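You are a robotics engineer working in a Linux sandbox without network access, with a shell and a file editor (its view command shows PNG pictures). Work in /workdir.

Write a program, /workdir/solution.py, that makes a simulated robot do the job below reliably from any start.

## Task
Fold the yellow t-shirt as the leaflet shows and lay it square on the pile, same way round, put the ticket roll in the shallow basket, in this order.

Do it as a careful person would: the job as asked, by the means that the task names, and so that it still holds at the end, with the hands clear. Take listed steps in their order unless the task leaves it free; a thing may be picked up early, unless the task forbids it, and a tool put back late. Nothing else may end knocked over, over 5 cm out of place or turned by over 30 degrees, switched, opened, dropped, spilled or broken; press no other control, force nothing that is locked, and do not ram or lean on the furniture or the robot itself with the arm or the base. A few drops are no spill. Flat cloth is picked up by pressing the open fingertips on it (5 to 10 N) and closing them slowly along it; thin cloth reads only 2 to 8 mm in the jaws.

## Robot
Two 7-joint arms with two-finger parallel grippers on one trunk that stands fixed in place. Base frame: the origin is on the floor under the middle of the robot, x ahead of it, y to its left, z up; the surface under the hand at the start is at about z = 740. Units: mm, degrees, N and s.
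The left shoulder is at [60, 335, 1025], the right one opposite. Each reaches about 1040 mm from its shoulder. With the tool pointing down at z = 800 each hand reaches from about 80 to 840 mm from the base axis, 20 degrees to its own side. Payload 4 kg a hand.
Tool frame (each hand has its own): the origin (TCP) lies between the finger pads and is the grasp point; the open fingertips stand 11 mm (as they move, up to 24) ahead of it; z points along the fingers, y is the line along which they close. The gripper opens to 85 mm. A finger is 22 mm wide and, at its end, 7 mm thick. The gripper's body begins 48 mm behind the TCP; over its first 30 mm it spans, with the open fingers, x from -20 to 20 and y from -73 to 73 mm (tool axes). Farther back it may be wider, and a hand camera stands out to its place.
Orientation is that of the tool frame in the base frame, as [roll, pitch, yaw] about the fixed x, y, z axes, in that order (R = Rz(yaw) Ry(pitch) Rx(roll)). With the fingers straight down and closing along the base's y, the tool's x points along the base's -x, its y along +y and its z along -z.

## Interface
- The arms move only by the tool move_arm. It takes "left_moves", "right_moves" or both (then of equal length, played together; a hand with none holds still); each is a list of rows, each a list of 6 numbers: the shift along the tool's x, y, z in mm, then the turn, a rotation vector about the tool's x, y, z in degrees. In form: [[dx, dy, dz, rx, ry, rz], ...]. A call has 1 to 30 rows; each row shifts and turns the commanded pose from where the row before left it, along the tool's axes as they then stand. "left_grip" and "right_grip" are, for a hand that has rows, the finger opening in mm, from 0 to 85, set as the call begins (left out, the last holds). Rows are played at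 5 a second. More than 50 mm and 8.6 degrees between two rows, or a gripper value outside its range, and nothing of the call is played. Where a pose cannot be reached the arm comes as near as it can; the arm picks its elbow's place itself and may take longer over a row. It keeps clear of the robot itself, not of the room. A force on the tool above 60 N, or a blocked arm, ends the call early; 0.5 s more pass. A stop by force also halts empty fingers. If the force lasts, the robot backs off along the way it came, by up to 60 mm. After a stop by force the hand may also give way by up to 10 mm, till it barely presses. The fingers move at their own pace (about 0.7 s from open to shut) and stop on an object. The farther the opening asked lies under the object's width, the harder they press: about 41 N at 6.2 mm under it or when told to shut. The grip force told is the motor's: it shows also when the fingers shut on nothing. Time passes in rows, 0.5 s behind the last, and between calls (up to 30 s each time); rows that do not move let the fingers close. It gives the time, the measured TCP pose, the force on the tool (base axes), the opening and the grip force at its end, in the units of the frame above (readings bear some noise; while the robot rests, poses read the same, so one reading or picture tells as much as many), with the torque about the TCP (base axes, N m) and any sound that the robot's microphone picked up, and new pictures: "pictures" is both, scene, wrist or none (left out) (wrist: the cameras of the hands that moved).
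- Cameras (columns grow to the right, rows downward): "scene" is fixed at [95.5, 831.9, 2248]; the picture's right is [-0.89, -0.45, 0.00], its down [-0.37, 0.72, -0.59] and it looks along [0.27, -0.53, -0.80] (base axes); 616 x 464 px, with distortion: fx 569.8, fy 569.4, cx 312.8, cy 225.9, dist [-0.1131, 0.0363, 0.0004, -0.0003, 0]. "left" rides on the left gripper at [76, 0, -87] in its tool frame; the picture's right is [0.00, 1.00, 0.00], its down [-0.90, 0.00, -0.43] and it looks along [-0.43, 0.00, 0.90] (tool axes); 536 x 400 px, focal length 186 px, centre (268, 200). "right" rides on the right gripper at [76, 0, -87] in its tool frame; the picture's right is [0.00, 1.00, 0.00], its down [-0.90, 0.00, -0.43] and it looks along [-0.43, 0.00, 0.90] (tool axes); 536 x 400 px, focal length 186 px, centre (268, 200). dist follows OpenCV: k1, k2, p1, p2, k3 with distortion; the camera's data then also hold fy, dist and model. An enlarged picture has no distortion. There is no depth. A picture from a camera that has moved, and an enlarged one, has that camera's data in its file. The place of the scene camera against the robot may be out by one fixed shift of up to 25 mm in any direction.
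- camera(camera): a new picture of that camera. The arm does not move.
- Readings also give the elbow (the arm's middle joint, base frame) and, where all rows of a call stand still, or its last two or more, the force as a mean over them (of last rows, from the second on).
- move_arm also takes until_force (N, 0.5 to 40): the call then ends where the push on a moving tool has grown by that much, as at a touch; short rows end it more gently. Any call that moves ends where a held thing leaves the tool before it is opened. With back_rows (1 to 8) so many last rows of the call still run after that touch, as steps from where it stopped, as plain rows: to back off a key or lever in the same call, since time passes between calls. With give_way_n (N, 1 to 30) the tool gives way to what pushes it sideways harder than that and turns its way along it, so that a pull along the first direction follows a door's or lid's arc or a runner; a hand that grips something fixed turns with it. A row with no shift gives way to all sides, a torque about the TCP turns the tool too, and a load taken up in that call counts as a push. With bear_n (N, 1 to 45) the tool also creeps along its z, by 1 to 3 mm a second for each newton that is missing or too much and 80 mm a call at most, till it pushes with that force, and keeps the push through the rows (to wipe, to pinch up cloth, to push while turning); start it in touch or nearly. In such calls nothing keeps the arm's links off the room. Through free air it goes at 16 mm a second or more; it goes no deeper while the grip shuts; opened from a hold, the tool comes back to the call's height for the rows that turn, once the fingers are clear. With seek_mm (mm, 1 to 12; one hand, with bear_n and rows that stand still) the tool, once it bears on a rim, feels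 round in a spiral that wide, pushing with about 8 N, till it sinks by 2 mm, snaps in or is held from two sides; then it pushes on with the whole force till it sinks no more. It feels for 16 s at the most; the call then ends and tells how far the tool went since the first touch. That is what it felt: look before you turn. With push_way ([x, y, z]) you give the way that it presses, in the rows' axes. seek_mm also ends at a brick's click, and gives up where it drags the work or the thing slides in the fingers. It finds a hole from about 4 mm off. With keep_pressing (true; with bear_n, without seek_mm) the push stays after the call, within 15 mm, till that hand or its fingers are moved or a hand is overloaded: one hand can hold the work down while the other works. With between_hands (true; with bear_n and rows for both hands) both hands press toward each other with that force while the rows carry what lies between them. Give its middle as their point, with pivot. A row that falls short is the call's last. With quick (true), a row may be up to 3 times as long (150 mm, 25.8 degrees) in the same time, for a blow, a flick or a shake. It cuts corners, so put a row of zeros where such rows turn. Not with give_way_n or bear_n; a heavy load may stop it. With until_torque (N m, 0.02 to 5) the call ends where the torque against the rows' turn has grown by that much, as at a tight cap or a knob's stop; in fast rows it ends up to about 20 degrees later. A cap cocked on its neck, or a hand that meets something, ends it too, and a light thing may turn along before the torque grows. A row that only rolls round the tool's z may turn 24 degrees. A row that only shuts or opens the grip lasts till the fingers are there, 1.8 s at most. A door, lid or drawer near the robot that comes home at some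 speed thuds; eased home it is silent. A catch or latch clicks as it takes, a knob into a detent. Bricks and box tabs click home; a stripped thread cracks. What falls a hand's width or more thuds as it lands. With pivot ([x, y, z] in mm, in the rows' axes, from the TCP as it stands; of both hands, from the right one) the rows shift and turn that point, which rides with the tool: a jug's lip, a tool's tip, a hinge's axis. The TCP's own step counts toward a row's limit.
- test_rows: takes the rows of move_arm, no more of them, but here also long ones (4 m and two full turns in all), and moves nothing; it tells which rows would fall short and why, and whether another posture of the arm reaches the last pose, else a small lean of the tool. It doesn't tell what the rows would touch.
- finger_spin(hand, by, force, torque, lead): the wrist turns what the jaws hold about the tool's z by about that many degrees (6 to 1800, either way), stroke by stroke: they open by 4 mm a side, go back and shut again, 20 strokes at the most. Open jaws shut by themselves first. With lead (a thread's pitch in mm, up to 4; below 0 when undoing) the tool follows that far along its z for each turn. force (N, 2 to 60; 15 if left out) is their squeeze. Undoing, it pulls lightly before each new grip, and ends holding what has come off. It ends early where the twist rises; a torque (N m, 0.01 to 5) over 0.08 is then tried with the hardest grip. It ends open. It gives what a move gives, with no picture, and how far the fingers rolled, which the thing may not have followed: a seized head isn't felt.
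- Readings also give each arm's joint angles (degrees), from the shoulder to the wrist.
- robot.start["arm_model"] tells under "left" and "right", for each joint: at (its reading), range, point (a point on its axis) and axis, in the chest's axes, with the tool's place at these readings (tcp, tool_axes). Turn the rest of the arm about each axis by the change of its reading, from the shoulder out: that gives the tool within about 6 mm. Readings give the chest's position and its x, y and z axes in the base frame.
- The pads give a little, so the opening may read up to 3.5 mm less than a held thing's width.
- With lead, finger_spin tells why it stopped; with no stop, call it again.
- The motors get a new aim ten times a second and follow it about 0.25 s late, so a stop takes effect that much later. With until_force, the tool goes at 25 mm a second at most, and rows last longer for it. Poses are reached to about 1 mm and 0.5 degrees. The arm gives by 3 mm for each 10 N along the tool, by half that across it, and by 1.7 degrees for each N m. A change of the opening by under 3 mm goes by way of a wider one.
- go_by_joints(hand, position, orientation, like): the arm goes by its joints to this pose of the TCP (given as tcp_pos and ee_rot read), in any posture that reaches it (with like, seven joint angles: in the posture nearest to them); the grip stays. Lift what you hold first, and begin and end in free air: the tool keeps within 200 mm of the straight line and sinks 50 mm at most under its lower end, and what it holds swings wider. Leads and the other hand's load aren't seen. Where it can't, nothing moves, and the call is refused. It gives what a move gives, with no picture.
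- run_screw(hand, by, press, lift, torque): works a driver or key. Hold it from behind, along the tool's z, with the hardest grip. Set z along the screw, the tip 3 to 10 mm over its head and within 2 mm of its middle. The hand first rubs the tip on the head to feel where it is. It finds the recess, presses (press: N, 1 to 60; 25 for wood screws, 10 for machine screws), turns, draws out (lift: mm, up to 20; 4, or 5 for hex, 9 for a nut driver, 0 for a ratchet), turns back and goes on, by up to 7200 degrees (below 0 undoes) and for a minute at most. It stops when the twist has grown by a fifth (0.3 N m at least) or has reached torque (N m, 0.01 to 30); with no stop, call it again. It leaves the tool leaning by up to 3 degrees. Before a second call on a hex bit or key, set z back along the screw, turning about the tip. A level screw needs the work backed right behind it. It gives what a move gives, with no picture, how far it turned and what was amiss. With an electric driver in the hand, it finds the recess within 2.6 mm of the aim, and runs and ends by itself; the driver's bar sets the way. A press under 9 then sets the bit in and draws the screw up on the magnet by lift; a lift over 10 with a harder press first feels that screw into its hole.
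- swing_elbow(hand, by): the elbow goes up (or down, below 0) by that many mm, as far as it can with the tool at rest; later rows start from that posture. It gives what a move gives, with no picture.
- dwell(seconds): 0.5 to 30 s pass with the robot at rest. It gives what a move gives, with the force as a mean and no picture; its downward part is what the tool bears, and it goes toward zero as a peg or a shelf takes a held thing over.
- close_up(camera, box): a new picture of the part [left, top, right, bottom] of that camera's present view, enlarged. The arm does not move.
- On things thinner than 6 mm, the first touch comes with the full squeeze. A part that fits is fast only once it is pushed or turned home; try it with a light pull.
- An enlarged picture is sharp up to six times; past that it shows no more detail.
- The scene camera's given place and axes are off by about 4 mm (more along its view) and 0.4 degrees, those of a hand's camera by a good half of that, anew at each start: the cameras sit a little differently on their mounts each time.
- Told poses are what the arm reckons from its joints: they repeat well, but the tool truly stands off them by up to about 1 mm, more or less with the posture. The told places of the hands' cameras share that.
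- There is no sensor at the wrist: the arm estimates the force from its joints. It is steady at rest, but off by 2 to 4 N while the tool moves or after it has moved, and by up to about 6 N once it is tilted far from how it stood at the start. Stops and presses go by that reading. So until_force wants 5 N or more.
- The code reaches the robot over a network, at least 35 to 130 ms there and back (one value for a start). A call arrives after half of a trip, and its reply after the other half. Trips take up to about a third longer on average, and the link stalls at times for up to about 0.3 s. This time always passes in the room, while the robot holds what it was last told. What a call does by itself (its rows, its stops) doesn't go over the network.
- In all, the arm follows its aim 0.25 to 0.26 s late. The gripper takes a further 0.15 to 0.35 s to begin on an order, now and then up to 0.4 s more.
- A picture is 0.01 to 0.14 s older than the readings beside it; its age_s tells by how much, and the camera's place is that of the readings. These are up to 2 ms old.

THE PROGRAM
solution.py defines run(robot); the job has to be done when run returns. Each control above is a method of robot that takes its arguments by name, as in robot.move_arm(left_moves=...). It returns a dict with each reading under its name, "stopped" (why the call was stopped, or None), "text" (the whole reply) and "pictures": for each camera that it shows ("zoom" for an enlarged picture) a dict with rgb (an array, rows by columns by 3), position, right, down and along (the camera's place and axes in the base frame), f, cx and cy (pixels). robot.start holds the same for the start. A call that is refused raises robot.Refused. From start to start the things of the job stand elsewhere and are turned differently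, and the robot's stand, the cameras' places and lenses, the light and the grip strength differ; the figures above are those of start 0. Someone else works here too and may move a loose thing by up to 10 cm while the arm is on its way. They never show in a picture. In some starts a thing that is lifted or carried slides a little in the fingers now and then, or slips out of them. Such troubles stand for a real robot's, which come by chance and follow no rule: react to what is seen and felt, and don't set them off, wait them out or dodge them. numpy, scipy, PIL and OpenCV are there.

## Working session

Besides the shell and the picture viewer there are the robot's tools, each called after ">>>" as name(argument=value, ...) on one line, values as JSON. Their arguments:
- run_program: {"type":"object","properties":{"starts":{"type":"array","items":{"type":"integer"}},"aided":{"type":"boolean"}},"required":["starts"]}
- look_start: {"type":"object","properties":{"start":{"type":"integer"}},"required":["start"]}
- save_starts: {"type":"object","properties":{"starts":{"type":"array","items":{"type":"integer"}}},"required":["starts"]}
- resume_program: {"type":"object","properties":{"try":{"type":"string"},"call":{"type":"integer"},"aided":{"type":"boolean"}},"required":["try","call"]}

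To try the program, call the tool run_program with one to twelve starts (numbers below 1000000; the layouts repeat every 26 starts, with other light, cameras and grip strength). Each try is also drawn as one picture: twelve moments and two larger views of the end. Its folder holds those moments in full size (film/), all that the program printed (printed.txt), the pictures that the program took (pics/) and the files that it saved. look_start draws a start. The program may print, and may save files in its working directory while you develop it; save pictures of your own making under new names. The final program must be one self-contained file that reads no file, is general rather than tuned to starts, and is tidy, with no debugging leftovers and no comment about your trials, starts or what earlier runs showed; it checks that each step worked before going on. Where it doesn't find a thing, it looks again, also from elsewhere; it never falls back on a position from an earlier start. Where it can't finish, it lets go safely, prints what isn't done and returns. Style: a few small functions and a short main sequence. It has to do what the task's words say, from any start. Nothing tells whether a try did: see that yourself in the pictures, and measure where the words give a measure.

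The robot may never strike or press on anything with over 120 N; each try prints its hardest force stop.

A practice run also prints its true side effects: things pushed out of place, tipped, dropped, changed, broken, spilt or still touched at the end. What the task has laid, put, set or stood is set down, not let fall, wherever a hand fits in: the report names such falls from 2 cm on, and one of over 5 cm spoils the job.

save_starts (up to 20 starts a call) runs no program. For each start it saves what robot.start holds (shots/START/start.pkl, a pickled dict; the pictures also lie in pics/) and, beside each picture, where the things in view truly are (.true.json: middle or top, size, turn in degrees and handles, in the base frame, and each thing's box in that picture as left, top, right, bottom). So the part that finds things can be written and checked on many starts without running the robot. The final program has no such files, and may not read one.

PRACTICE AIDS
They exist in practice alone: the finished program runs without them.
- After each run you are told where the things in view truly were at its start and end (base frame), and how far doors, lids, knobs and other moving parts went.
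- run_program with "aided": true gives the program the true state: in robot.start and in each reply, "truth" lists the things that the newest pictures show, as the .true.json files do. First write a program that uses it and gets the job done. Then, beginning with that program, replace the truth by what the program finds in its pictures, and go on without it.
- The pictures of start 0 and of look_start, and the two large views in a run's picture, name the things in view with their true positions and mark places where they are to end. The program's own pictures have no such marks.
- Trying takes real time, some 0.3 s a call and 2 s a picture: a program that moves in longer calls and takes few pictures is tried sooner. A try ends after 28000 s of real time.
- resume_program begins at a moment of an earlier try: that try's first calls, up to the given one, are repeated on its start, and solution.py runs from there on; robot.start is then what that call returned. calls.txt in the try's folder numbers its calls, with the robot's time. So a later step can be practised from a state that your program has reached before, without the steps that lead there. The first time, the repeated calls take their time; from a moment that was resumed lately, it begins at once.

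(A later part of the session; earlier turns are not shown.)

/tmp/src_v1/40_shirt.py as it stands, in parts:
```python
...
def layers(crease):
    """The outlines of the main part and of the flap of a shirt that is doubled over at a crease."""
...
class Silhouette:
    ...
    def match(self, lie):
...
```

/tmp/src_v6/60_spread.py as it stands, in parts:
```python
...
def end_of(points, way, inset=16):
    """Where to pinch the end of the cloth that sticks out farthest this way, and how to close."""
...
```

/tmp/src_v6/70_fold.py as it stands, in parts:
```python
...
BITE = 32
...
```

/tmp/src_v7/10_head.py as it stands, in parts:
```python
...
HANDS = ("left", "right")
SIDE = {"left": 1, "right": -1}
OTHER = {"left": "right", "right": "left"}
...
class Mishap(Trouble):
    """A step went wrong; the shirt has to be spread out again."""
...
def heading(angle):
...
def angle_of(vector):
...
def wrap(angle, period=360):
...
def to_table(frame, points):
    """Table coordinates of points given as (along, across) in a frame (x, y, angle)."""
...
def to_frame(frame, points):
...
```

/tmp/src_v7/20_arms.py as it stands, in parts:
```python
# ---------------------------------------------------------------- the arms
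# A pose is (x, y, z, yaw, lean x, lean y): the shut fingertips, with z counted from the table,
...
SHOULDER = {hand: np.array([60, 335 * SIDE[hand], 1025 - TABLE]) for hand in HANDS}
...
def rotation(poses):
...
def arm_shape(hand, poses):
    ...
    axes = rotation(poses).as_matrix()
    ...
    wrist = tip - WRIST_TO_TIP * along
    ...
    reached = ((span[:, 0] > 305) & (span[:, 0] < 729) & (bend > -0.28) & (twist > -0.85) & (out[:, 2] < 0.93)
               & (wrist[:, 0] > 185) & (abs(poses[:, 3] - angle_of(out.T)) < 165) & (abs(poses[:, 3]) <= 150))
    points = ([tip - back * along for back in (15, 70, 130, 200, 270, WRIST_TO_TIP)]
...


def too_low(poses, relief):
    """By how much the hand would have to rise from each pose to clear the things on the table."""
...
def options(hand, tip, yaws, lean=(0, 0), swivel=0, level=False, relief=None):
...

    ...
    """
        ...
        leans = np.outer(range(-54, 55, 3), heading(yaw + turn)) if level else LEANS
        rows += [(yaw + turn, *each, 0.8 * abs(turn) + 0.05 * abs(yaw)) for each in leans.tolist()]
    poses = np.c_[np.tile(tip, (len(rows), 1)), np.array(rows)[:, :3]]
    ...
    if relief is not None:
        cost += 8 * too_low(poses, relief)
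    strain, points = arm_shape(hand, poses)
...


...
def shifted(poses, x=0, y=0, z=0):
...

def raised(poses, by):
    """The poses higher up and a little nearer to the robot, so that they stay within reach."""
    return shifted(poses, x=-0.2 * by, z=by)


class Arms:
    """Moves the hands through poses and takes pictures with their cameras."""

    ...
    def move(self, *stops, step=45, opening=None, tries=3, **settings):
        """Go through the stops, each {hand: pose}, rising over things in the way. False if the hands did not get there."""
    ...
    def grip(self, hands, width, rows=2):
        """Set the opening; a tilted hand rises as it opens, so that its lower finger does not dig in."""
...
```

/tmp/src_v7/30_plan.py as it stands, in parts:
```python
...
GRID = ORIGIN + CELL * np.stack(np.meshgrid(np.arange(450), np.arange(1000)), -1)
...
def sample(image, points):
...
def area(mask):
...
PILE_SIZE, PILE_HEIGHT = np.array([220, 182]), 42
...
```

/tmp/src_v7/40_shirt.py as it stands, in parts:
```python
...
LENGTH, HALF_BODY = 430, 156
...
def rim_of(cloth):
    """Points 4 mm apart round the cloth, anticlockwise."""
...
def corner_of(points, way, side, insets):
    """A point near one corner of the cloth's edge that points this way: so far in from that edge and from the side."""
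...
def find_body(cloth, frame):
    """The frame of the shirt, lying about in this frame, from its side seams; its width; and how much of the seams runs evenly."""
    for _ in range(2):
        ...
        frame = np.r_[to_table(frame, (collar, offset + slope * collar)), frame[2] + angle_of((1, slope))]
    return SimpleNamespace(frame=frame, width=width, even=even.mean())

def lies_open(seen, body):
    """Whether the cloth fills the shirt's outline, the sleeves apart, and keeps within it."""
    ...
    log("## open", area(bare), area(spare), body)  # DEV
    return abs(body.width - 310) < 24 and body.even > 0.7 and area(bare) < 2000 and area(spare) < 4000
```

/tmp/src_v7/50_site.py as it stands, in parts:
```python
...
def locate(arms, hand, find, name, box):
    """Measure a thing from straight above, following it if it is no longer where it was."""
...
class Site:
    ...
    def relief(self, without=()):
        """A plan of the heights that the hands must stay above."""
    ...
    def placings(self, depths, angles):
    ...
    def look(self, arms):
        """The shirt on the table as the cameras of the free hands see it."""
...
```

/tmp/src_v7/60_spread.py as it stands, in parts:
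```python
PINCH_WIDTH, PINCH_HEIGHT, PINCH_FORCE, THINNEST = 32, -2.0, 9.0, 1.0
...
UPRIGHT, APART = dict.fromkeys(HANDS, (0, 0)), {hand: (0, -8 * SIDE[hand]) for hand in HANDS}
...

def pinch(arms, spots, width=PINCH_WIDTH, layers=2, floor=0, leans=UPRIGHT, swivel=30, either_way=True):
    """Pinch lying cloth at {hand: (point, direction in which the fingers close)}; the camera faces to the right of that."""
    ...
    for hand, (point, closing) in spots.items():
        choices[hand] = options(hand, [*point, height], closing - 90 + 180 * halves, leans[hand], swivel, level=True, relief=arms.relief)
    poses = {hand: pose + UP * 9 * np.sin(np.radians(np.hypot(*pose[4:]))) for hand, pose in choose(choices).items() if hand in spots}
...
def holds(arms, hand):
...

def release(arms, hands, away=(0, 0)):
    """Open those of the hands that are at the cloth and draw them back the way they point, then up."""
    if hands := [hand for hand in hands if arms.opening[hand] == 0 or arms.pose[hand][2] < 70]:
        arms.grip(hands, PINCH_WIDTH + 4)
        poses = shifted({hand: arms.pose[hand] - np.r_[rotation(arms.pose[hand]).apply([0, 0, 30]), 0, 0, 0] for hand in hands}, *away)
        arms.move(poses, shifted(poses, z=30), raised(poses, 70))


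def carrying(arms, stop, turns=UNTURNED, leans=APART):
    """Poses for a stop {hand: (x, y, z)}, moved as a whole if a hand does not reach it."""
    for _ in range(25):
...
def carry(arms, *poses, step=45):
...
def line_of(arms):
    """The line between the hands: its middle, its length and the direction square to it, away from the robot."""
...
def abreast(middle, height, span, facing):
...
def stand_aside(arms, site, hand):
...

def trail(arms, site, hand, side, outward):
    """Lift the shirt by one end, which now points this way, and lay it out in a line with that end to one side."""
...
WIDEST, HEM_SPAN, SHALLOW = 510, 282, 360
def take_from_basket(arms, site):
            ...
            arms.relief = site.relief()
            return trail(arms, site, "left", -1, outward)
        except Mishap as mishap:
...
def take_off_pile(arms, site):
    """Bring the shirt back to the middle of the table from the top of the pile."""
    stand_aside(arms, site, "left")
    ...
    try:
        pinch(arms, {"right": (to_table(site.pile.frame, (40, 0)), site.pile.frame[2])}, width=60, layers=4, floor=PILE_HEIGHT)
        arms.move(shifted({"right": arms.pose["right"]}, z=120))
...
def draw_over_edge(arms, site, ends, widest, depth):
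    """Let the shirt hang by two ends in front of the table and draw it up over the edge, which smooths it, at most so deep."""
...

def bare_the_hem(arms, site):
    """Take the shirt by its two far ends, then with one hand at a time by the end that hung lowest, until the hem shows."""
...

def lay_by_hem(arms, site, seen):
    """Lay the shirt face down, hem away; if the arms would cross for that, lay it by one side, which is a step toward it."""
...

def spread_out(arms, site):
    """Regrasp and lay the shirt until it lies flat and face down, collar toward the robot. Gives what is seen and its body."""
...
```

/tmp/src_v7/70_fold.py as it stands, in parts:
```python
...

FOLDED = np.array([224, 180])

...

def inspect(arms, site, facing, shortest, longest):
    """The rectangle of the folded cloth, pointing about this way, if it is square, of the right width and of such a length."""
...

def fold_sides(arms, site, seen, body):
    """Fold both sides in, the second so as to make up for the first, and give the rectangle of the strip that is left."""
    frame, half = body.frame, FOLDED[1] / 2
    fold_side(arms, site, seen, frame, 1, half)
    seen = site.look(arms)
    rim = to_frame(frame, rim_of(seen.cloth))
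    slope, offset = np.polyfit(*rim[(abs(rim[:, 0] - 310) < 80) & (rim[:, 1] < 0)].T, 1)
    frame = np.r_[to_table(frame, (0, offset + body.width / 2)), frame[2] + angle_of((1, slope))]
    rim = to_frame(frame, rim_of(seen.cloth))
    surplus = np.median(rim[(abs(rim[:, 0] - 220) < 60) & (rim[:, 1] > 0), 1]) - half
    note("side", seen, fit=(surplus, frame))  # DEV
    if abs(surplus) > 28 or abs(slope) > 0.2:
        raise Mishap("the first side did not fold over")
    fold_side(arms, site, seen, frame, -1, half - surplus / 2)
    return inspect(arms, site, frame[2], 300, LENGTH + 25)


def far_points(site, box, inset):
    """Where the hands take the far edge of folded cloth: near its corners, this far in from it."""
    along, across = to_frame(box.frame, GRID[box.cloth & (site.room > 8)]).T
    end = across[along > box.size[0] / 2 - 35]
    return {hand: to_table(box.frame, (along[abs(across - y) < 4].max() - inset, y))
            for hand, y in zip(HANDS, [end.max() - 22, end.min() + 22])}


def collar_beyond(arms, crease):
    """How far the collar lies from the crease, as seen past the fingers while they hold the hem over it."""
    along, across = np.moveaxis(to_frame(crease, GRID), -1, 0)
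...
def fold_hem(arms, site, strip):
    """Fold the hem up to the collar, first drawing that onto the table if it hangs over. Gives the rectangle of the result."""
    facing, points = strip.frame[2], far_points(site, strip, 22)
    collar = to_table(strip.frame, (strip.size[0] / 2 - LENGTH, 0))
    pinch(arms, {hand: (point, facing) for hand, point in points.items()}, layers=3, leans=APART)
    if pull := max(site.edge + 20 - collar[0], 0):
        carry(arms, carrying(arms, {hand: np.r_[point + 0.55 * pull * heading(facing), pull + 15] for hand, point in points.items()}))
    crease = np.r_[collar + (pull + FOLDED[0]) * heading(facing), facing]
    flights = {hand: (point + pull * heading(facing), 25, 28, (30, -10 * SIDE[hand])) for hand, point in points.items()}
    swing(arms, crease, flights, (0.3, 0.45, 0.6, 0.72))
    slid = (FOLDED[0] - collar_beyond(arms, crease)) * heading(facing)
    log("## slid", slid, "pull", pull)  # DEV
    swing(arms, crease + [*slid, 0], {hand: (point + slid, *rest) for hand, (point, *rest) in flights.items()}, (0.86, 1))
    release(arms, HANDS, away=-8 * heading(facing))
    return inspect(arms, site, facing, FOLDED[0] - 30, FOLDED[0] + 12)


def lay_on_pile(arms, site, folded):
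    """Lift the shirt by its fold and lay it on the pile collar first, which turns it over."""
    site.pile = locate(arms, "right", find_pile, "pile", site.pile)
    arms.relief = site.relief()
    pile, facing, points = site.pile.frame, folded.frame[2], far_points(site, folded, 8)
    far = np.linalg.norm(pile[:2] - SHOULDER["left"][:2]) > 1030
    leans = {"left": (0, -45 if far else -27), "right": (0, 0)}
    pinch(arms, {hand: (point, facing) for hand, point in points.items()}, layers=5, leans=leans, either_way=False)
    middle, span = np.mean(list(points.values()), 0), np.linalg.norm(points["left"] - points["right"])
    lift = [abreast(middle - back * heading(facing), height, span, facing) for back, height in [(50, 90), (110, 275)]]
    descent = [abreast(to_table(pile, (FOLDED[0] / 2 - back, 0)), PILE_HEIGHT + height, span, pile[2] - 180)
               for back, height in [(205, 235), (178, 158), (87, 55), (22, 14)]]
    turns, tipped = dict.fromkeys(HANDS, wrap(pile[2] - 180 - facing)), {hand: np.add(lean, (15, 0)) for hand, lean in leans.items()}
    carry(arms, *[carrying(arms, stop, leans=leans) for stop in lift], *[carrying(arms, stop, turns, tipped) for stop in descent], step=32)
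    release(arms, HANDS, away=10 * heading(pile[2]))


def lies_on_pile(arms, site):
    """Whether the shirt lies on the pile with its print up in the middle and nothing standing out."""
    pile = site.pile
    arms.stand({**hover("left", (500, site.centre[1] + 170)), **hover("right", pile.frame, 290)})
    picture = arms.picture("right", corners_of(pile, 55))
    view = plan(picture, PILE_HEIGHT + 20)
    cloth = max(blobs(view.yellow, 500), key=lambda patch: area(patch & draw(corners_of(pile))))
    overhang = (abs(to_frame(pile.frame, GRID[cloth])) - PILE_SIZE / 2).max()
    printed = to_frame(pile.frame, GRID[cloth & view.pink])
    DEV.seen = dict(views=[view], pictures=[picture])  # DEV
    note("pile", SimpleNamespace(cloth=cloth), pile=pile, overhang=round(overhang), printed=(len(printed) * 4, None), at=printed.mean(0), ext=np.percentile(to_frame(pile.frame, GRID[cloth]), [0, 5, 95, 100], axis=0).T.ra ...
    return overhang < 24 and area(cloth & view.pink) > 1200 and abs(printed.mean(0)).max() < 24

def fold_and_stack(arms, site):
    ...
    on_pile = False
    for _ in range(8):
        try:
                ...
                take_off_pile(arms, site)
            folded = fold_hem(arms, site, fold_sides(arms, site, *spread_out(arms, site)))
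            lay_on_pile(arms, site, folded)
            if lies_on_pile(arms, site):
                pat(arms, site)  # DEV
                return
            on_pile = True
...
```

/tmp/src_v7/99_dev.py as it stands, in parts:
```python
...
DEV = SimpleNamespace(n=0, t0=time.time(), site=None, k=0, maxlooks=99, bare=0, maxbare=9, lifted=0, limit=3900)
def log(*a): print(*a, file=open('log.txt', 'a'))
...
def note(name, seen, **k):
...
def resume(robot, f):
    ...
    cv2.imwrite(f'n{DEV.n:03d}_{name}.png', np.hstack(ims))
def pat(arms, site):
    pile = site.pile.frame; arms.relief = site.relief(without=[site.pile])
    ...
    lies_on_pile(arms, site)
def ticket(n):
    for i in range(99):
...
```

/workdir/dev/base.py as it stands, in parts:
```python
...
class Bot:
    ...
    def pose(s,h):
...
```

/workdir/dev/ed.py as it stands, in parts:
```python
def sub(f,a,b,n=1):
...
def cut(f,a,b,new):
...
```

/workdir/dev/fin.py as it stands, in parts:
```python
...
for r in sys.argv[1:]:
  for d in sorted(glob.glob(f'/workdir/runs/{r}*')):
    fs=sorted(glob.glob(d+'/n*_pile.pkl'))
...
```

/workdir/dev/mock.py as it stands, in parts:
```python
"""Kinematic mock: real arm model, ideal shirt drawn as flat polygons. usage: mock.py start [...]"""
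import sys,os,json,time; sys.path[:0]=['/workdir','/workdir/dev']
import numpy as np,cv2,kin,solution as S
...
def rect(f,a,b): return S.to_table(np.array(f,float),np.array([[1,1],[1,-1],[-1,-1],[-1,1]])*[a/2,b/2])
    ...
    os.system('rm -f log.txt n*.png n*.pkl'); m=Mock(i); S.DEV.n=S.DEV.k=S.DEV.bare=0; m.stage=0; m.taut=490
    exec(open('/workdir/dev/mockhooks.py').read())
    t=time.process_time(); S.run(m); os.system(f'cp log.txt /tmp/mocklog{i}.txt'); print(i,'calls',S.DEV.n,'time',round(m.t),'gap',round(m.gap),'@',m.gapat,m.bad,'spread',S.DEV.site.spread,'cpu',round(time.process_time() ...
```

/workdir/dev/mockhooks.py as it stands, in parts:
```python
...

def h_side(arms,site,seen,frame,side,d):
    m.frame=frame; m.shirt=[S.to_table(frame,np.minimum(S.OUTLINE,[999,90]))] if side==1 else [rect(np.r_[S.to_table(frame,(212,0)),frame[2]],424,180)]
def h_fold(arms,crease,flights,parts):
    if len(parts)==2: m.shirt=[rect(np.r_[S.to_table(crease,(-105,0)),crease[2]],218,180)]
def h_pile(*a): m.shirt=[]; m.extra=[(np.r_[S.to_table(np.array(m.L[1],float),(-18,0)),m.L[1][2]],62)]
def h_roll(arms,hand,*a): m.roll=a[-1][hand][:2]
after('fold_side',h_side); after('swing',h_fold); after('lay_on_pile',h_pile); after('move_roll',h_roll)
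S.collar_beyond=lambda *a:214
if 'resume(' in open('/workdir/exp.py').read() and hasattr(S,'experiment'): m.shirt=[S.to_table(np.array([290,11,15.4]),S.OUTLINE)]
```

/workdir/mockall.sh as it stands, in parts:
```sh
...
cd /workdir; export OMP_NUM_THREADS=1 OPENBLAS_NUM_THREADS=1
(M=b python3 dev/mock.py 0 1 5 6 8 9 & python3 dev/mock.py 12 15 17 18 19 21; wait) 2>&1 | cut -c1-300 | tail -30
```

```bash
cd /workdir && cat > /tmp/e1.py <<'EOF'
import sys; sys.path.insert(0,'/workdir/dev')
from ed import *
sub('20_arms.py',"& (wrist[:, 0] > 185) & (abs(poses[:, 3] - angle_of(out.T)) < 165) & (abs(poses[:, 3]) <= 150))",
"""& (wrist[:, 0] > np.clip(185 - 0.4 * SIDE[hand] * wrist[:, 1], 185, 260))
               & (abs(poses[:, 3] - angle_of(out.T)) < 165) & (abs(poses[:, 3]) <= 150))""")
sub('20_arms.py',"0.8 * abs(turn) + 0.05 * abs(yaw))","max(0.8 * abs(turn), 2 * abs(turn) - 36) + 0.05 * abs(yaw))")
sub('20_arms.py',"cost += 8 * too_low(poses, relief)","cost += 40 * too_low(poses, relief)")
sub('60_spread.py',"leans=UPRIGHT, swivel=30, either_way=True)","leans=UPRIGHT, either_way=True)")
sub('60_spread.py',"leans[hand], swivel, level=True","leans[hand], 90, level=True")
cut('60_spread.py','def release(','def carrying(','''def release(arms, hands, away=(0, 0)):
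    """Open those of the hands that are at the cloth, stroke its end over by moving away, and draw them back and up."""
    if hands := [hand for hand in hands if arms.opening[hand] == 0 or arms.pose[hand][2] < 70]:
        arms.grip(hands, PINCH_WIDTH + 4)
        aside = shifted({hand: arms.pose[hand] for hand in hands}, *away, z=5)
        back = {hand: pose - np.r_[rotation(pose).apply([0, 0, 26]), 0, 0, 0] for hand, pose in aside.items()}
        arms.move(aside, back, shifted(back, z=30), raised(back, 70))


''')
cut('60_spread.py','def trail(','# -------','''def trail(arms, site, hand, outward):
    """Lift the shirt by one end, which now points this way, and lay it out in a line with that end to the right."""
    shape = [(0, y) for y in range(-210, 241, 30)] + list(product((-50, 50), (-130, 0, 130)))

    def crowding(frame):
        points = to_table(frame, shape)
        room = np.minimum(sample(site.room, points), points[:, 0] - site.edge)
        return np.sum(np.maximum(50 - room, 0) ** 2) + frame[2] ** 2 + 3 * np.linalg.norm(frame[:2] - site.centre)
    line, start = min(site.placings(range(120, 300, 15), range(-45, 46, 5)), key=crowding) - [0, 0, 90], arms.pose[hand]
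    end = next(end for end in range(200, -1, -5) if sample(site.room, to_table(line, (end, 0))) > 50 or end == 0)
    turns = {hand: wrap(start[3] + line[2] - outward) - start[3]}
    path = [(end - 460, 500), (end - 450, 420), (end - 150, 125), (end - 14, 24), (end, 10)]
    log("## trail", line, end, turns)  # DEV
    carry(arms, *[carrying(arms, {hand: np.r_[start[:2], max(height, start[2])]}) for height in (250, 520)],
          *[carrying(arms, {hand: np.r_[to_table(line, (along, 0)), height]}, turns) for along, height in path])
    release(arms, [hand], away=10 * heading(line[2]))


def lower(arms, site):
    """Set down whatever cloth the hands still hold, in the free place, and let go of it."""
    for hand in HANDS:
        if holds(arms, hand) and (arms.pose[hand][2] > 70 or arms.pose[hand][0] < site.edge + 60):
            release(arms, [OTHER[hand]])
            stand_aside(arms, site, OTHER[hand])
            with suppress(Mishap):
                trail(arms, site, hand, 90 * SIDE[hand])
    release(arms, HANDS)


''')
sub('60_spread.py','return trail(arms, site, "left", -1, outward)','return trail(arms, site, "left", outward)')
sub('60_spread.py','''    """Bring the shirt back to the middle of the table from the top of the pile."""''','''    """Bring the shirt back to the middle of the table from the top of the pile, by a shoulder."""''')
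sub('60_spread.py','(to_table(site.pile.frame, (40, 0)), site.pile.frame[2])}, width=60, layers=4','(to_table(site.pile.frame, (-84, 50)), site.pile.frame[2] + 90)}, width=45, layers=4')
cut('60_spread.py','def bare_the_hem(','def lay_by_hem(','''def longest_way(seen):
    """The direction, to the left, in which the cloth is longest."""
    return max(range(0, 180, 5), key=lambda way: np.ptp(seen.free @ heading(way)))


def hang_out(arms, site, seen):
    """Let the shirt hang from one of its ends, so that it comes undone, and lay it out in a line."""
    point, outward = end_of(seen.free, longest_way(seen))
    stand_aside(arms, site, "right")
    pinch(arms, {"left": (point, outward + 90)})
    trail(arms, site, "left", outward)
    return site.look(arms)


def bare_the_hem(arms, site, seen):
    """Until the hem shows, lay the shirt by its two far ends, then with the left hand at the end that hung lowest."""
    ways = {"left": longest_way(seen), "right": longest_way(seen) + 180}
    note("bare", seen, hem=seen.hem)  # DEV
    for _ in range(3):
        if seen.hem is None:
            draw_over_edge(arms, site, {hand: end_of(seen.free, way) for hand, way in ways.items()}, WIDEST, SHALLOW)
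            release(arms, ["left"])
            seen, ways = site.look(arms), {"left": site.spread[2] + 180}
            note("bare", seen, hem=seen.hem)  # DEV
    release(arms, HANDS)
    return seen


''')
cut('60_spread.py','def spread_out(',None,'''def spread_out(arms, site, attempt):
    """Regrasp and lay the shirt until it lies flat and face down, collar toward the robot. Gives what is seen and its body."""
    seen = site.look(arms)
    if attempt and (seen.hem is None or attempt % 3 == 0):
        note("before", seen, hem=seen.hem)  # DEV
        seen = hang_out(arms, site, seen)
    seen = bare_the_hem(arms, site, seen)
    for _ in range(4):
        if seen.hem is None:
            raise Mishap("the hem does not show")
        lay_by_hem(arms, site, seen)
        seen = site.look(arms)
        body = find_body(seen.cloth, site.spread)
        note("spread", seen, hem=seen.hem, fit=(body.width, body.frame))  # DEV
        if not seen.face_up and abs(wrap(seen.hem or 0)) < 40 and lies_open(seen, body):
            return seen, body
    raise Mishap("the shirt does not lie flat")
''')
cut('70_fold.py','FOLDED = ','def inspect(','''FOLDED = np.array([218, 176])
HEM_GAP = 60


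def swing(arms, flights, parts):
    """Carry a flap over, slackly enough not to drag the rest. A flight is a hand's start, end, last height and last lean."""
    stops = []
    for part in parts:
        stop, leans = {}, {}
        for hand, (start, end, height, lean) in flights.items():
            arc = np.linalg.norm(end - start) * min(0.8 * part, 0.36, 0.9 * (1 - part))
            stop[hand] = np.r_[start + part * (end - start), arc + part * height + 3]
            leans[hand] = arms.pose[hand][4:] + min(1.3 * part, 1) * (lean - arms.pose[hand][4:])
        stops.append(carrying(arms, stop, leans=leans))
    carry(arms, *stops, step=32)


def fold_side(arms, site, seen, frame, side):
    """Fold a side over onto the back by the hem's corner and the middle of the sleeve, which so folds back on itself."""
    near, far = HANDS[::-side]
    cloth = GRID[seen.cloth & seen.known & (site.room > 8) & (GRID[..., 0] > site.edge + 8)]
    along, across = (to_frame(frame, cloth) * [1, side]).T
    middle = np.clip((across[along < 150].max() + 134) / 2, 150, 180)
    best = np.argmin(along + 3 * abs(across - middle) + 20 * np.maximum(sample(seen.outside, cloth) + 12, 0))
    sleeve, hem, outward = cloth[best], corner_of(cloth, frame[2], side, (16, 5)), frame[2] + 90 * side
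    log("## fold_side", frame, side, middle, to_frame(frame, [sleeve, hem]).ravel())  # DEV
    pinch(arms, {near: (sleeve, outward - 18 * side), far: (hem, outward)})
    ends = to_table(frame, [(along[best], side * (FOLDED[1] + 30 - across[best])), (to_frame(frame, hem)[0], side * HEM_GAP / 2)])
    swing(arms, {near: (sleeve, ends[0], 14, (8, 40 * side)), far: (hem, ends[1], 10, (0, 40 * side))}, (0.2, 0.45, 0.6, 0.8, 1))
    release(arms, HANDS, away=-26 * heading(outward))


''')
cut('70_fold.py','def fold_sides(','def collar_beyond(','''def fold_sides(arms, site, seen, body):
    """Fold one side in, then the other, and give the rectangle of the strip that is left."""
    frame = body.frame
    fold_side(arms, site, seen, frame, 1)
    seen = site.look(arms)
    rim = to_frame(frame, rim_of(seen.cloth))
    slope, offset = np.polyfit(*rim[(abs(rim[:, 0] - 310) < 80) & (rim[:, 1] < 0)].T, 1)
    frame = np.r_[to_table(frame, (0, offset + body.width / 2)), frame[2] + angle_of((1, slope))]
    rim = to_frame(frame, rim_of(seen.cloth))
    surplus = np.median(rim[(abs(rim[:, 0] - 220) < 60) & (rim[:, 1] > 0), 1]) - FOLDED[1] / 2
    note("side", seen, fit=(surplus, frame))  # DEV
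    if abs(surplus) > 28 or abs(slope) > 0.2:
        raise Mishap("the first side did not fold over")
    fold_side(arms, site, seen, frame, -1)
    return inspect(arms, site, frame[2], 300, LENGTH + 25)


def far_points(site, box, inset):
    """Where the hands take the far edge of folded cloth: on the two flaps, this far in from it."""
    along, across = to_frame(box.frame, GRID[box.cloth & (site.room > 8)]).T
    end = across[along > box.size[0] / 2 - 35]
    middle, half = (end.max() + end.min()) / 2, max(np.ptp(end) / 2 - 28, 60)
    return {hand: to_table(box.frame, (along[abs(across - y) < 4].max() - inset, y))
            for hand, y in zip(HANDS, [middle + half, middle - half])}


''')
cut('70_fold.py','    crease = np.r_[collar + (pull','def lies_on_pile(','''    crease = np.r_[collar + (pull + FOLDED[0]) * heading(facing), facing]

    def flights(slid):
        held = {hand: to_frame(crease, point) + [pull, 0] for hand, point in points.items()}
        return {hand: (*to_table(crease, [(slid + along, across), (slid + 25 - along, across)]), 28, (30, -10 * SIDE[hand]))
                for hand, (along, across) in held.items()}
    swing(arms, flights(0), (0.3, 0.45, 0.6, 0.72))
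    swing(arms, flights(FOLDED[0] - collar_beyond(arms, crease)), (0.86, 1))
    release(arms, HANDS, away=-22 * heading(facing))
    return inspect(arms, site, facing, FOLDED[0] - 26, FOLDED[0] + 18)


def take_by_fold(arms, site, folded, leans):
    """Pinch the fold with both hands, and again with a wider bite until they hold all of its layers."""
    points = far_points(site, folded, BITE[0])
    for width in BITE[1:]:
        release(arms, HANDS)
        pinch(arms, {hand: (point, folded.frame[2]) for hand, point in points.items()}, width, layers=5, leans=leans, either_way=False)
        if min(arms.width(hand) for hand in HANDS) > 3.8:
            break


def lay_on_pile(arms, site, folded):
    """Lift the shirt by its fold and draw it onto the pile collar first, which turns it over."""
    site.pile = locate(arms, "right", find_pile, "pile", site.pile)
    arms.relief = site.relief()
    pile, facing = site.pile.frame, folded.frame[2]
    far = np.linalg.norm(pile[:2] - SHOULDER["left"][:2]) > 1030
    leans = {"left": (0, -45 if far else -27), "right": (0, 0)}
    take_by_fold(arms, site, folded, leans)
    middle, span, _ = line_of(arms)
    lift = [abreast(middle - back * heading(facing), height, span, facing) for back, height in [(50, 90), (110, 275)]]
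    descent = [abreast(to_table(pile, (along, 0)), PILE_HEIGHT + height, span, pile[2] - 180) for along, height in DESCENT]
    turns, tipped = dict.fromkeys(HANDS, wrap(pile[2] - 180 - facing)), {hand: np.add(lean, (15, 0)) for hand, lean in leans.items()}
    carry(arms, *[carrying(arms, stop, leans=leans) for stop in lift], *[carrying(arms, stop, turns, tipped) for stop in descent], step=32)
    release(arms, HANDS, away=20 * heading(pile[2]))


''')
sub('70_fold.py','HEM_GAP = 60\n','HEM_GAP = 60\nBITE = (14, 42, 56)\nDESCENT = [(-112, 235), (-84, 158), (20, 55), (88, 14)]\n')
sub('70_fold.py','for _ in range(8):','for attempt in range(10):')
sub('70_fold.py','*spread_out(arms, site)))','*spread_out(arms, site, attempt)))')
sub('70_fold.py','                pat(arms, site)  # DEV\n','')
cut('99_dev.py','def pat(','def ticket(','')
sub('/workdir/dev/mockhooks.py','def h_side(arms,site,seen,frame,side,d):','def h_side(arms,site,seen,frame,side):')
cut('/workdir/dev/mockhooks.py','def h_fold(','def h_pile','''def h_fold(arms,flights,parts):
    if len(parts)==2: m.shirt=[rect(np.r_[S.to_table(m.crease,(-105,0)),m.crease[2]],218,180)]
''')
sub('/workdir/dev/mockhooks.py','S.collar_beyond=lambda *a:214','S.collar_beyond=lambda a,c:setattr(m,"crease",c) or 214')
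sub('/workdir/dev/mock.py','LAY={','LAY={3:((510,346,-100),(439,-361,173),(749,-233),290,(722,60,10)),4:((556,362,-83),(541,-403,175),(775,-379),390,(840,0,0)),7:((495,340,-86),(431,-496,184),(773,-465),290,(720,30,14)),')
EOF
python3 /tmp/e1.py && ./build.sh && grep -h '^## site' runs/027_start{3,4,7}/log.txt | cut -c1-220 && sed -i 's/0 1 5 6 8 9 &/0 1 3 4 5 6 7 8 \&/; s/mock.py 12 15/mock.py 9 12 15/' mockall.sh && time ./mockall.sh
```

```text
## site [513.7 349.4  79.7] [ 443.4 -361.5  173.7] [221.  182.1] [ 747. -232.  -45.] 292.0 [731.5  64.3   6.4] spread [280.  -21.5   4. ]
## site [512.8 349.9  79.7] [ 443.4 -361.5  173.7] [221.  182.1] [ 747. -232.  -45.] 292.0 [731.5  64.3   6.4] spread [280.  -21.5   4. ]
## site [557.6 360.1 -83.3] [ 543.4 -402.7  176.6] [217.3 179.2] [ 776.1 -370.3  -71.6] 392.0 [846.9  50.8  -4.3] spread [386.   -2.7  -4. ]
## site [558.4 361.9 -83.3] [ 543.4 -402.7  176.6] [217.3 179.2] [ 776.1 -370.3  -71.6] 392.0 [846.9  50.8  -4.3] spread [386.   -2.7  -4. ]
## site [496.9 337.5 -86.4] [ 431.4 -496.   183.7] [217.2 181.5] None 286.0 [679.  -53.9   7. ] spread [ 244. -176.    4.]
## site [496.5 338.2 -86.4] [ 431.4 -496.   183.7] [217.2 181.5] None 286.0 [679.  -53.9   7. ] spread [ 244. -176.    4.]
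9 calls 136 time 229 gap 33 @ 99 [] spread [ 280.  -191.8  -12. ] cpu 18
12 calls 140 time 238 gap 7 @ 83 [] spread [ 394. -190.    0.] cpu 21
15 calls 121 time 196 gap 33 @ 117 ['left out of reach row 0 32 7 [  43   -2  -11  127 -175  -33  175]@120', 'left out of reach row 0 32 7 [  26   -1  -28  127 -175  -33  175]@121'] spread [188.  229.7  -4. ] cpu 18
17 calls 133 time 227 gap -10 @ 70 [] spread [262.  45.   0.] cpu 19
18 calls 136 time 231 gap 37 @ 116 [] spread [ 274.  -190.2    0. ] cpu 22
19 calls 137 time 225 gap 15 @ 69 [] spread [286.  18.  16.] cpu 23
21 calls 131 time 222 gap 5 @ 68 [] spread [232.   24.8   0. ] cpu 23
0 calls 133 time 227 gap 2 @ 78 [] spread [ 208.  -144.9   -4. ] cpu 19
1 calls 133 time 222 gap -5 @ 70 [] spread [292.    4.8   4. ] cpu 18
3 calls 133 time 223 gap 23 @ 80 [] spread [280.  -40.7   8. ] cpu 18
4 calls 135 time 231 gap 1 @ 69 [] spread [386.  -22.7   0. ] cpu 20
5 calls 141 time 239 gap 3 @ 44 [] spread [ 338.  -243.1    0. ] cpu 20
6 calls 135 time 227 gap 8 @ 69 [] spread [388. -15.   8.] cpu 23
7 calls 133 time 229 gap 20 @ 79 [] spread [ 300.  -185.8   12. ] cpu 24
8 calls 132 time 224 gap 7 @ 79 [] spread [280.  -87.7   4. ] cpu 20
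real	2m50.295s
user	4m58.015s
sys	0m10.552s
```

```bash
cd /workdir && ./lg /tmp/mocklog15.txt 100 122 170; ./lg /tmp/mocklog17.txt 66 82 170
```

```text
100 [56|164] swing>carry l[325 289 795][88 -6 -9]  w4 r[310 155 793][-92 18 18]  w4 
101 [56|165.1] release>grip l[325 289 796][88 -6 -9]  w36.0 r[310 155 797][-92 18 18]  w36.0 
102 [56|166.6] fold_hem>release l[292 294 897][88 -6 -9]  w36.0 r[266 148 896][-92 18 18]  w36.0 
103 [56|169.9] look>stand l[467 385 1149][0 -6 0]  w85.0 r[465 44 1149][0 0 3]  w85.0 
## n105_box area 39424.0 {'box': (([374.9,223. ,-2.1]),([217.9,180.8])),'bulge': 1,'dent': 1}
106 [56|171.6] locate>stand r[327 -100 1054][0 0 0]  w85.0 
108 [56|175.7] pinch>press l[471 294 791][-92 -1 -33]  w42.0 r[466 157 790][-92 0 0]  w42.0 
109 [56|176.8] pinch>press l[471 294 769][-92 -1 -33]  w42.0 r[466 157 768][-92 0 0]  w42.0 
110 [56|177.7] pinch>press l[471 294 766][-92 -1 -33]  w42.0 r[466 157 765][-92 0 0]  w42.0 
111 [56|178.6] pinch>press l[471 294 764][-92 -1 -33]  w42.0 r[466 157 763][-92 0 0]  w42.0 
112 [56|179.5] pinch>press l[471 294 761][-92 -1 -33]  w42.0 r[466 157 760][-92 0 0]  w42.0 
113 [56|180.4] pinch>press l[471 294 758][-92 -1 -33]  w42.0 r[466 157 760][-92 0 0]  w42.0 
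114 [56|181.3] pinch>press l[471 294 756][-92 -1 -33]  w42.0 r[466 157 760][-92 0 0]  w42.0 
115 [56|182.4] pinch>grip l[471 294 756][-92 -1 -33]  w4 r[466 157 760][-92 0 0]  w4 
116 [57|189.1] lay_on_pile>carry l[359 -30 857][-82 12 -30]  w4 r[374 -165 860][-82 15 3]  w4 GUARD 5
117 [58|190.4] lay_on_pile>carry l[289 -43 822][-82 18 -21]  w4 r[315 -176 820][-82 -3 6]  w4 
118 [58|191.5] release>grip l[289 -43 826][-82 18 -21]  w36.0 r[315 -176 820][-82 -3 6]  w36.0 
119 [58|193] lay_on_pile>release l[247 -37 924][-82 18 -21]  w36.0 r[282 -182 921][-82 -3 6]  w36.0 
120 [58|194.3] lies_on_pile>stand l[266 53 973][-55 14 -15]  w85.0 r[293 -161 954][-61 -2 5]  w85.0 !! left out of reach row 0 32 7 [43 -2 -11 127 -175 -33 175]
121 [58|195.2] lies_on_pile>stand l[266 52 972][-54 15 -15]  w85.0 r[293 -161 955][-61 -2 5]  w85.0 !! left out of reach row 0 32 7 [26 -1 -28 127 -175 -33 175]
66 [69|118.2] lay_by_hem>release l[658 194 870][-90 0 -9]  w36.0 r[658 -104 871][-90 0 9]  w36.0 
67 [69|121.5] look>stand l[464 215 1149][0 3 0]  w85.0 r[464 -125 1149][0 3 0]  w85.0 
## n069_spread area 137404.0 {'hem': None,'fit': ((312.09),([256.5,47.9,1. ]))}
## open 0.0 0.0 namespace(frame=([256.5,47.9,1. ]),width=(312.0899905110271),even=(1.0))
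## fold_side [256.5 47.9 1. ] 1 180.0 [78.7 178.7 414.4 149.4]
70 [70|125] pinch>press l[668 205 784][1 0 0]  w32.0 r[333 228 784][-17 -3 1]  w32.0 
71 [70|126.1] pinch>press l[668 205 762][1 0 0]  w32.0 r[333 228 762][-17 -3 1]  w32.0 
72 [70|127] pinch>press l[668 205 760][1 0 0]  w32.0 r[333 228 760][-17 -3 1]  w32.0 
73 [70|128.1] pinch>grip l[668 205 760][1 0 0]  w4 r[333 228 760][-17 -3 1]  w4 
74 [71|130.8] swing>carry l[666 71 772][1 12 36]  w4 r[332 62 775][-17 6 39]  w4 
75 [71|131.9] release>grip l[666 71 781][1 12 36]  w36.0 r[332 62 786][-17 6 39]  w36.0 
76 [71|133.4] fold_side>release l[647 30 877][1 12 36]  w36.0 r[316 19 881][-17 6 39]  w36.0 
77 [71|135.9] look>stand l[464 215 1149][0 3 0]  w85.0 r[464 -125 1149][0 3 0]  w85.0 
## n079_side area 104700.0 {'fit': ((2.216),([256.5,45.4,1.4]))}
## fold_side [256.5 45.4 1.4] -1 179.99337434900525 [79.1 -179.4 411.7 -151. ]
80 [72|139.4] pinch>press l[340 -132 784][19 0 0]  w32.0 r[672 -95 784][1 0 0]  w32.0 
81 [72|140.5] pinch>press l[340 -132 762][19 0 0]  w32.0 r[672 -95 762][1 0 0]  w32.0 
82 [72|141.4] pinch>press l[340 -132 760][19 0 0]  w32.0 r[672 -95 760][1 0 0]  w32.0 
```

```bash
cd /workdir && cat > /tmp/e2.py <<'EOF'
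import sys; sys.path.insert(0,'/workdir/dev')
from ed import *
cut('20_arms.py','def raised(','class Arms','''def raised(poses, by):
    """The poses higher up and a little nearer to the middle of the arms' reach."""
    return {hand: pose + by * np.array([np.clip((420 - pose[0]) / 800, -0.2, 0.2), 0, 1, 0, 0, 0]) for hand, pose in poses.items()}


''')
sub('60_spread.py','''            return seen, body
''','''            return seen, body
        if seen.hem is None and body.flat:
            seen.hem = body.frame[2]
''')
sub('40_shirt.py','''its width; and how much of the seams runs evenly."""''','''its width; and whether the seams run evenly."""''')
sub('40_shirt.py','width=width, even=even.mean())','width=width, flat=abs(width - 310) < 24 and even.mean() > 0.7)')
sub('40_shirt.py','return abs(body.width - 310) < 24 and body.even > 0.7 and area(bare)','return body.flat and area(bare)')
EOF
python3 /tmp/e2.py && cat > exp.py <<'EOF'

def experiment(robot):
    arms, site = resume(robot, '027_start38/n065_spread.pkl')
    seen = site.look(arms); body = find_body(seen.cloth, site.spread)
    folded = fold_hem(arms, site, fold_sides(arms, site, seen, body))
    lay_on_pile(arms, site, folded); log('## ok', lies_on_pile(arms, site))
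EOF
./build.sh && (M=b python3 dev/mock.py 15 & python3 dev/mock.py 12; wait) | cut -c1-250; ./build.sh exp.py; sed -n 62,68p runs/027_start38/calls.txt | cut -c1-100
```

```text
15 calls 137 time 229 gap 33 @ 117 [] spread [188.  229.7  -4. ] cpu 24
12 calls 140 time 238 gap 16 @ 45 [] spread [ 394. -190.    0.] cpu 25
62 133.2 s move_arm
63 137.1 s move_arm
64 137.2 s close_up
65 137.2 s close_up
66 141.7 s move_arm
67 142.6 s move_arm
68 148.4 s move_arm
```

>>> resume_program(try="027_start38", call=65, aided=true)

```text
start 38: the program ran to its end; ended at 241 s after 57 calls; force stops 0; side effects: none; picture: runs/028_start38/film.png
truly, at the start (base frame, mm): yellow t-shirt middle [635.0, 156.0, 782.0], its own corners (two of the hem, then the upper outer ends) [[640.0, 118.0, 746.0], [616.0, 172.0, 745.0], [567.0, 212.0, 745.0], [704.0, 141.0, 745.0]], the middle of its top edge [602.0, 188.0, 796.0], 18% lying open; ticket roll middle [779.0, -463.0, 755.0], turned 144.0 degrees; shirt basket top [627.0, 152.0, 744.0], turned -55.0 degrees; shallow basket middle [627.0, 152.0, 770.0], turned -55.0 degrees; folded yellow t-shirt middle [575.0, -638.0, 771.0], turned -73.0 degrees
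truly, at the end (base frame, mm): yellow t-shirt middle [575.0, -644.0, 797.0], its own corners (two of the hem, then the upper outer ends) [[608.0, -549.0, 791.0], [635.0, -668.0, 788.0], [664.0, -673.0, 798.0], [633.0, -573.0, 786.0]], the middle of its top edge [687.0, -612.0, 768.0], 29% lying open; ticket roll middle [779.0, -463.0, 755.0], turned 144.0 degrees; shirt basket top [627.0, 152.0, 744.0], turned -55.0 degrees; folded yellow t-shirt middle [567.0, -639.0, 771.0], turned -72.0 degrees; mint chew carton middle [880.0, -747.0, 890.0], turned -93.0 degrees; shallow basket middle [627.0, 152.0, 770.0], turned -55.0 degrees
```

```bash
cd /workdir; ls runs | tail -1; ./lg runs/028*/log.txt 1 99 170 | grep -v -e truth -e stand -e 'release'; tail -8 runs/028*/log.txt | sed 's/array//g; s/  */ /g' | cut -c1-260; python3 dev/rv.py 4 390 240 028_38:side 028_38:box 028_38:pile
```

```text
028_start38
## fold_side [395.1 -219.7 2.6] 1 180.0 [77.2 180.4 410.3 149.5]
7 [694|144.8] pinch>press l[790 -51 788][-12 24 -5] F[-1 1 4] w31.6 r[463 -34 785][-15 6 -1] F[0 -1 -1] w32.5 
8 [700|145.8] pinch>press l[790 -50 769][-12 24 -5] F[-1 0 6] w31.6 r[463 -35 766][-15 6 -2] F[-1 0 8] w32.5 
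9 [705|146.6] pinch>press l[790 -51 768][-12 24 -6] F[-3 0 6] w31.9 r[463 -35 766][-15 6 -2] F[-1 0 8] w32.5 
10 [710|147.4] pinch>press l[790 -52 768][-12 24 -6] F[-2 0 8] w31.9 r[463 -35 766][-15 6 -2] F[-1 0 8] w32.5 
11 [716|148.2] pinch>press l[790 -52 768][-12 24 -6] F[-2 0 9] w32.5 r[463 -35 766][-15 6 -2] F[-2 0 8] w32.5 
12 [733|150.5] pinch>grip l[790 -54 769][-12 24 -6] F[1 -1 11] w2.0 r[463 -35 766][-15 6 -2] F[0 -1 9] w2.3 
13 [759|154.1] swing>carry l[787 -170 773][-12 42 -6] F[-1 2 4] w2.0 r[469 -206 776][-15 9 39] F[1 0 2] w2.3 
## n018_side area 98588.0 {'fit': ((-2.977),([394.8,-213.9,2.7]))}
## fold_side [394.8 -213.9 2.7] -1 150.7498495432232 [70.1 -149.6 412.1 -153.7]
19 [786|164.7] pinch>press l[463 -357 786][-24 22 -10] F[-1 0 2] w32.5 r[803 -348 787][3 27 1] F[1 1 0] w32.5 
20 [792|165.6] pinch>press l[464 -357 768][-24 22 -10] F[-1 1 7] w32.8 r[804 -349 768][3 27 1] F[1 0 2] w32.5 
21 [796|166.4] pinch>press l[464 -357 768][-24 22 -10] F[0 1 8] w32.8 r[804 -349 768][3 27 1] F[0 0 5] w32.5 
22 [800|167.1] pinch>press l[464 -357 768][-24 22 -10] F[0 1 9] w32.8 r[804 -348 767][3 27 1] F[1 -1 6] w32.5 
23 [834|172.9] pinch>grip l[466 -357 769][-24 22 -10] F[0 1 8] w3.2 r[805 -347 768][3 28 2] F[0 2 5] w2.0 
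24 [853|175.8] swing>carry l[464 -253 776][-24 9 -39] F[0 1 2] w2.9 r[801 -213 775][3 18 -30] F[0 1 1] w2.0 
## n029_box area 74616.0 {'box': (([624.8,-213.4,2.8]),([416.2,177.8])),'bulge': 10,'dent': 9}
30 [877|188.5] pinch>press l[808 -128 790][-57 23 -35] F[2 0 3] w31.9 r[812 -270 793][-117 10 19] F[-1 0 2] w32.5 
31 [884|189.4] pinch>press l[808 -129 769][-57 23 -35] F[0 2 8] w32.5 r[811 -270 770][-117 10 19] F[0 -1 5] w32.5 
32 [890|190.2] pinch>press l[808 -129 769][-57 23 -36] F[0 2 7] w32.5 r[812 -270 769][-117 10 19] F[-1 0 7] w32.5 
33 [896|190.9] pinch>press l[808 -129 769][-57 23 -36] F[0 2 8] w32.5 r[812 -270 769][-117 10 19] F[-2 0 8] w32.8 
34 [942|196.8] pinch>grip l[808 -130 769][-57 23 -36] F[1 0 9] w4.1 r[812 -269 770][-118 10 19] F[-2 1 7] w4.1 
35 [958|199.1] fold_hem>carry l[810 -132 784][-57 27 -24] F[-1 1 2] w2.3 r[814 -266 789][-117 12 9] F[0 0 -1] w2.0 
36 [984|202.8] swing>carry l[545 -149 878][-57 30 -12] F[0 1 1] w2.3 r[555 -280 873][-117 30 15] F[1 -1 0] w2.0 
39 [1004|205.2] swing>carry l[444 -154 791][-57 30 -12] F[1 1 2] w2.3 r[464 -285 792][-117 18 18] F[2 0 2] w2.0 
## n044_box area 38464.0 {'box': (([514.4,-218.9,7.9]),([208.2,183.4])),'bulge': 9,'dent': 11}
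47 [1040|220.1] pinch>press l[589 -125 790][-82 6 -45] F[2 1 2] w42.0 r[613 -269 792][-82 0 0] F[0 1 1] w42.0 
48 [1047|221.1] pinch>press l[589 -126 771][-82 6 -45] F[0 0 6] w42.3 r[614 -270 771][-82 0 0] F[0 0 4] w42.3 
49 [1053|221.8] pinch>press l[589 -126 771][-82 6 -45] F[0 2 6] w42.3 r[614 -270 770][-82 0 0] F[0 0 6] w42.3 
50 [1057|222.5] pinch>press l[589 -126 770][-82 6 -45] F[0 2 8] w42.3 r[614 -270 770][-82 0 0] F[0 0 7] w42.3 
51 [1074|224.6] pinch>grip l[591 -127 772][-82 7 -45] F[2 0 8] w5.5 r[614 -268 771][-82 0 0] F[-1 1 9] w8.4 
52 [1133|232.1] lay_on_pile>carry l[587 -543 906][-72 37 -67] F[1 0 1] w5.2 r[634 -686 924][-72 16 0] F[2 1 0] w8.4 GUARD 6
53 [1171|233.9] lay_on_pile>carry l[466 -585 816][-72 28 -63] F[3 -2 3] w5.2 r[509 -727 822][-72 15 0] F[2 1 2] w8.4 
 truth [[608, -549, 792], [634, -669, 789], [662, -675, 800], [632, -573, 787]] [687.0, -613.0, 771.0] 0.27 820.0
54 [1186|234.8] lay_on_pile>release>grip l[ 466 -584 815][-72 27 -63] F[0 0 1] w36.0 r[ 509 -727 825][-72 15 0] F[0 0 0] w36.5 
 truth [[609, -549, 791], [635, -668, 788], [665, -673, 798], [633, -573, 786]] [687.0, -613.0, 768.0] 0.28 819.0
55 [1197|237.1] experiment>lay_on_pile>release l[ 435 -568 900][-72 27 -63] F[2 0 2] w36.0 r[ 476 -733 925][-72 15 0] F[0 0 0] w36.5 
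 truth [[608, -549, 791], [635, -668, 788], [664, -673, 798], [633, -573, 786]] [687.0, -612.0, 768.0] 0.29 819.0
56 [1199|240.6] experiment>lies_on_pile>stand l[ 434 -18 1115][ 0 0 -1] F[1 2 1] w84.7 r[ 512 -638 1055][0 0 0] F[-3 -2 1] w85.3 
## n057_pile area 39992.0 {'pile': (([ 578.5, -638.1, 197.9]), ([220.7, 181.1])), 'overhang': 13, 'printed': (1952, None), 'at': ([-13. , 11.2]), 'ext': ([-123. , -99.5, 96.3, 108.8, -98.6, -77.8, 86.3, 101.8])}
## ok True
```

View /workdir/pics/m.png

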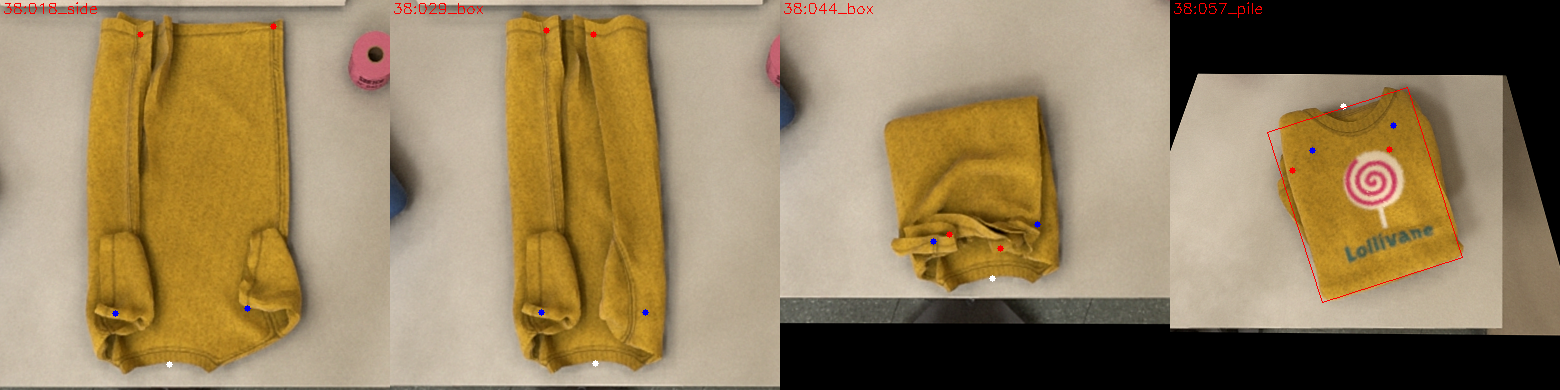

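```bash
cd /workdir && cat > dev/neck.py <<'EOF'
"""neck.py RUN: truth of neck and hem corners in the frame of each box/pile note"""
import sys,glob,re,numpy as np
sys.path.insert(0,'/workdir'); import solution as S
for d in sorted(sum([glob.glob(f'/workdir/runs/{r}*') for r in sys.argv[1:]],[])):
    t=None; out=[]
    for l in open(d+'/log.txt'):
        if l.startswith('   truth'): t=np.array(re.findall(r'-?[\d.]+',l),float)[:15].reshape(5,3)
        m=re.match(r'## (n\d+_(box|pile))',l)
        if m and t is not None:
            v=np.array(re.findall(r'-?\d+\.\d*',l[l.index('array'):])[:5],float); q=S.to_frame(v[:3],t[:,:2]).round().astype(int)
            out.append(f"{m[1][1:]} {v[3]:.0f}x{v[4]:.0f} a{v[2]:.0f} N{q[4].tolist()} H{q[:2,1].tolist()} S{q[2:4,1].tolist()}".replace(', ',','))
    print(d[-11:],' | '.join(out))
EOF
python3 dev/neck.py 027 028
```

```text
027_start26 070_box 370x181 a-6 N[-177,-9] H[30,-12] S[-67,-3] | 085_box 220x188 a-4 N[-113,-4] H[38,-4] S[-65,7] | 098_pile 217x179 a197 N[-117,7] H[-55,30] S[67,-14] | 109_pile 217x179 a197 N[-118,7] H[-58,30] S[69,-14]
/027_start3 
027_start38 085_box 413x183 a-1 N[-212,-8] H[72,-26] S[-17,62] | 099_box 214x184 a5 N[-109,-8] H[68,-33] S[-15,67] | 110_pile 221x181 a198 N[-114,7] H[-94,63] S[64,-62]
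/027_start4 086_box 424x180 a-2 N[-212,-10] H[38,-28] S[-79,70] | 101_box 226x184 a2 N[-115,-12] H[46,-22] S[-80,69] | 113_pile 216x180 a176 N[-127,26] H[-102,73] S[91,-84]
027_start41 075_box 392x192 a2 N[-193,7] H[28,-53] S[-5,91] | 091_box 214x196 a8 N[-103,17] H[36,-57] S[1,98] | 102_pile 222x183 a189 N[-99,-18] H[-46,116] S[24,-90]
/027_start7 080_box 391x174 a0 N[-201,-2] H[39,-9] S[-46,84] | 094_box 215x178 a3 N[-110,2] H[47,-2] S[-50,91] | 106_pile 217x182 a184 N[-115,-3] H[-50,46] S[57,-82] | 117_pile 217x182 a184 N[-119,-3] H[-50,46] S[54,-84]
028_start38 029_box 416x178 a3 N[-209,-2] H[39,-20] S[-66,62] | 044_box 208x183 a8 N[-105,-3] H[42,-18] S[-67,62] | 057_pile 221x181 a198 N[-111,9] H[-76,46] S[59,-45]
```

```bash
cd /workdir && cat > /tmp/e3.py <<'EOF'
import sys; sys.path.insert(0,'/workdir/dev')
from ed import *
sub('70_fold.py','GRID[box.cloth & (site.room > 8)]','GRID[box.cloth & (site.room > 16)]')
sub('70_fold.py','far_points(site, strip, 22)','far_points(site, strip, 12)')
sub('70_fold.py','for hand, point in points.items()}, layers=3, leans=APART)','for hand, point in points.items()}, width=40, layers=3, leans=APART)')
sub('70_fold.py','(slid + 25 - along, across)','(slid + 41 - along, across)')
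sub('70_fold.py','''    swing(arms, flights(FOLDED[0] - collar_beyond(arms, crease)), (0.86, 1))
''','''    slid = FOLDED[0] - collar_beyond(arms, crease)
    log("## slid", slid, "pull", pull)  # DEV
    swing(arms, flights(slid), (0.86, 1))
''')
EOF
python3 /tmp/e3.py && cat >> exp.py <<'EOF'
    take_off_pile(arms, site)
    seen = site.look(arms); note("before", seen, hem=seen.hem)
    seen = hang_out(arms, site, seen)
    seen = bare_the_hem(arms, site, seen)
EOF
./build.sh exp.py
```

```text
(no output)
```

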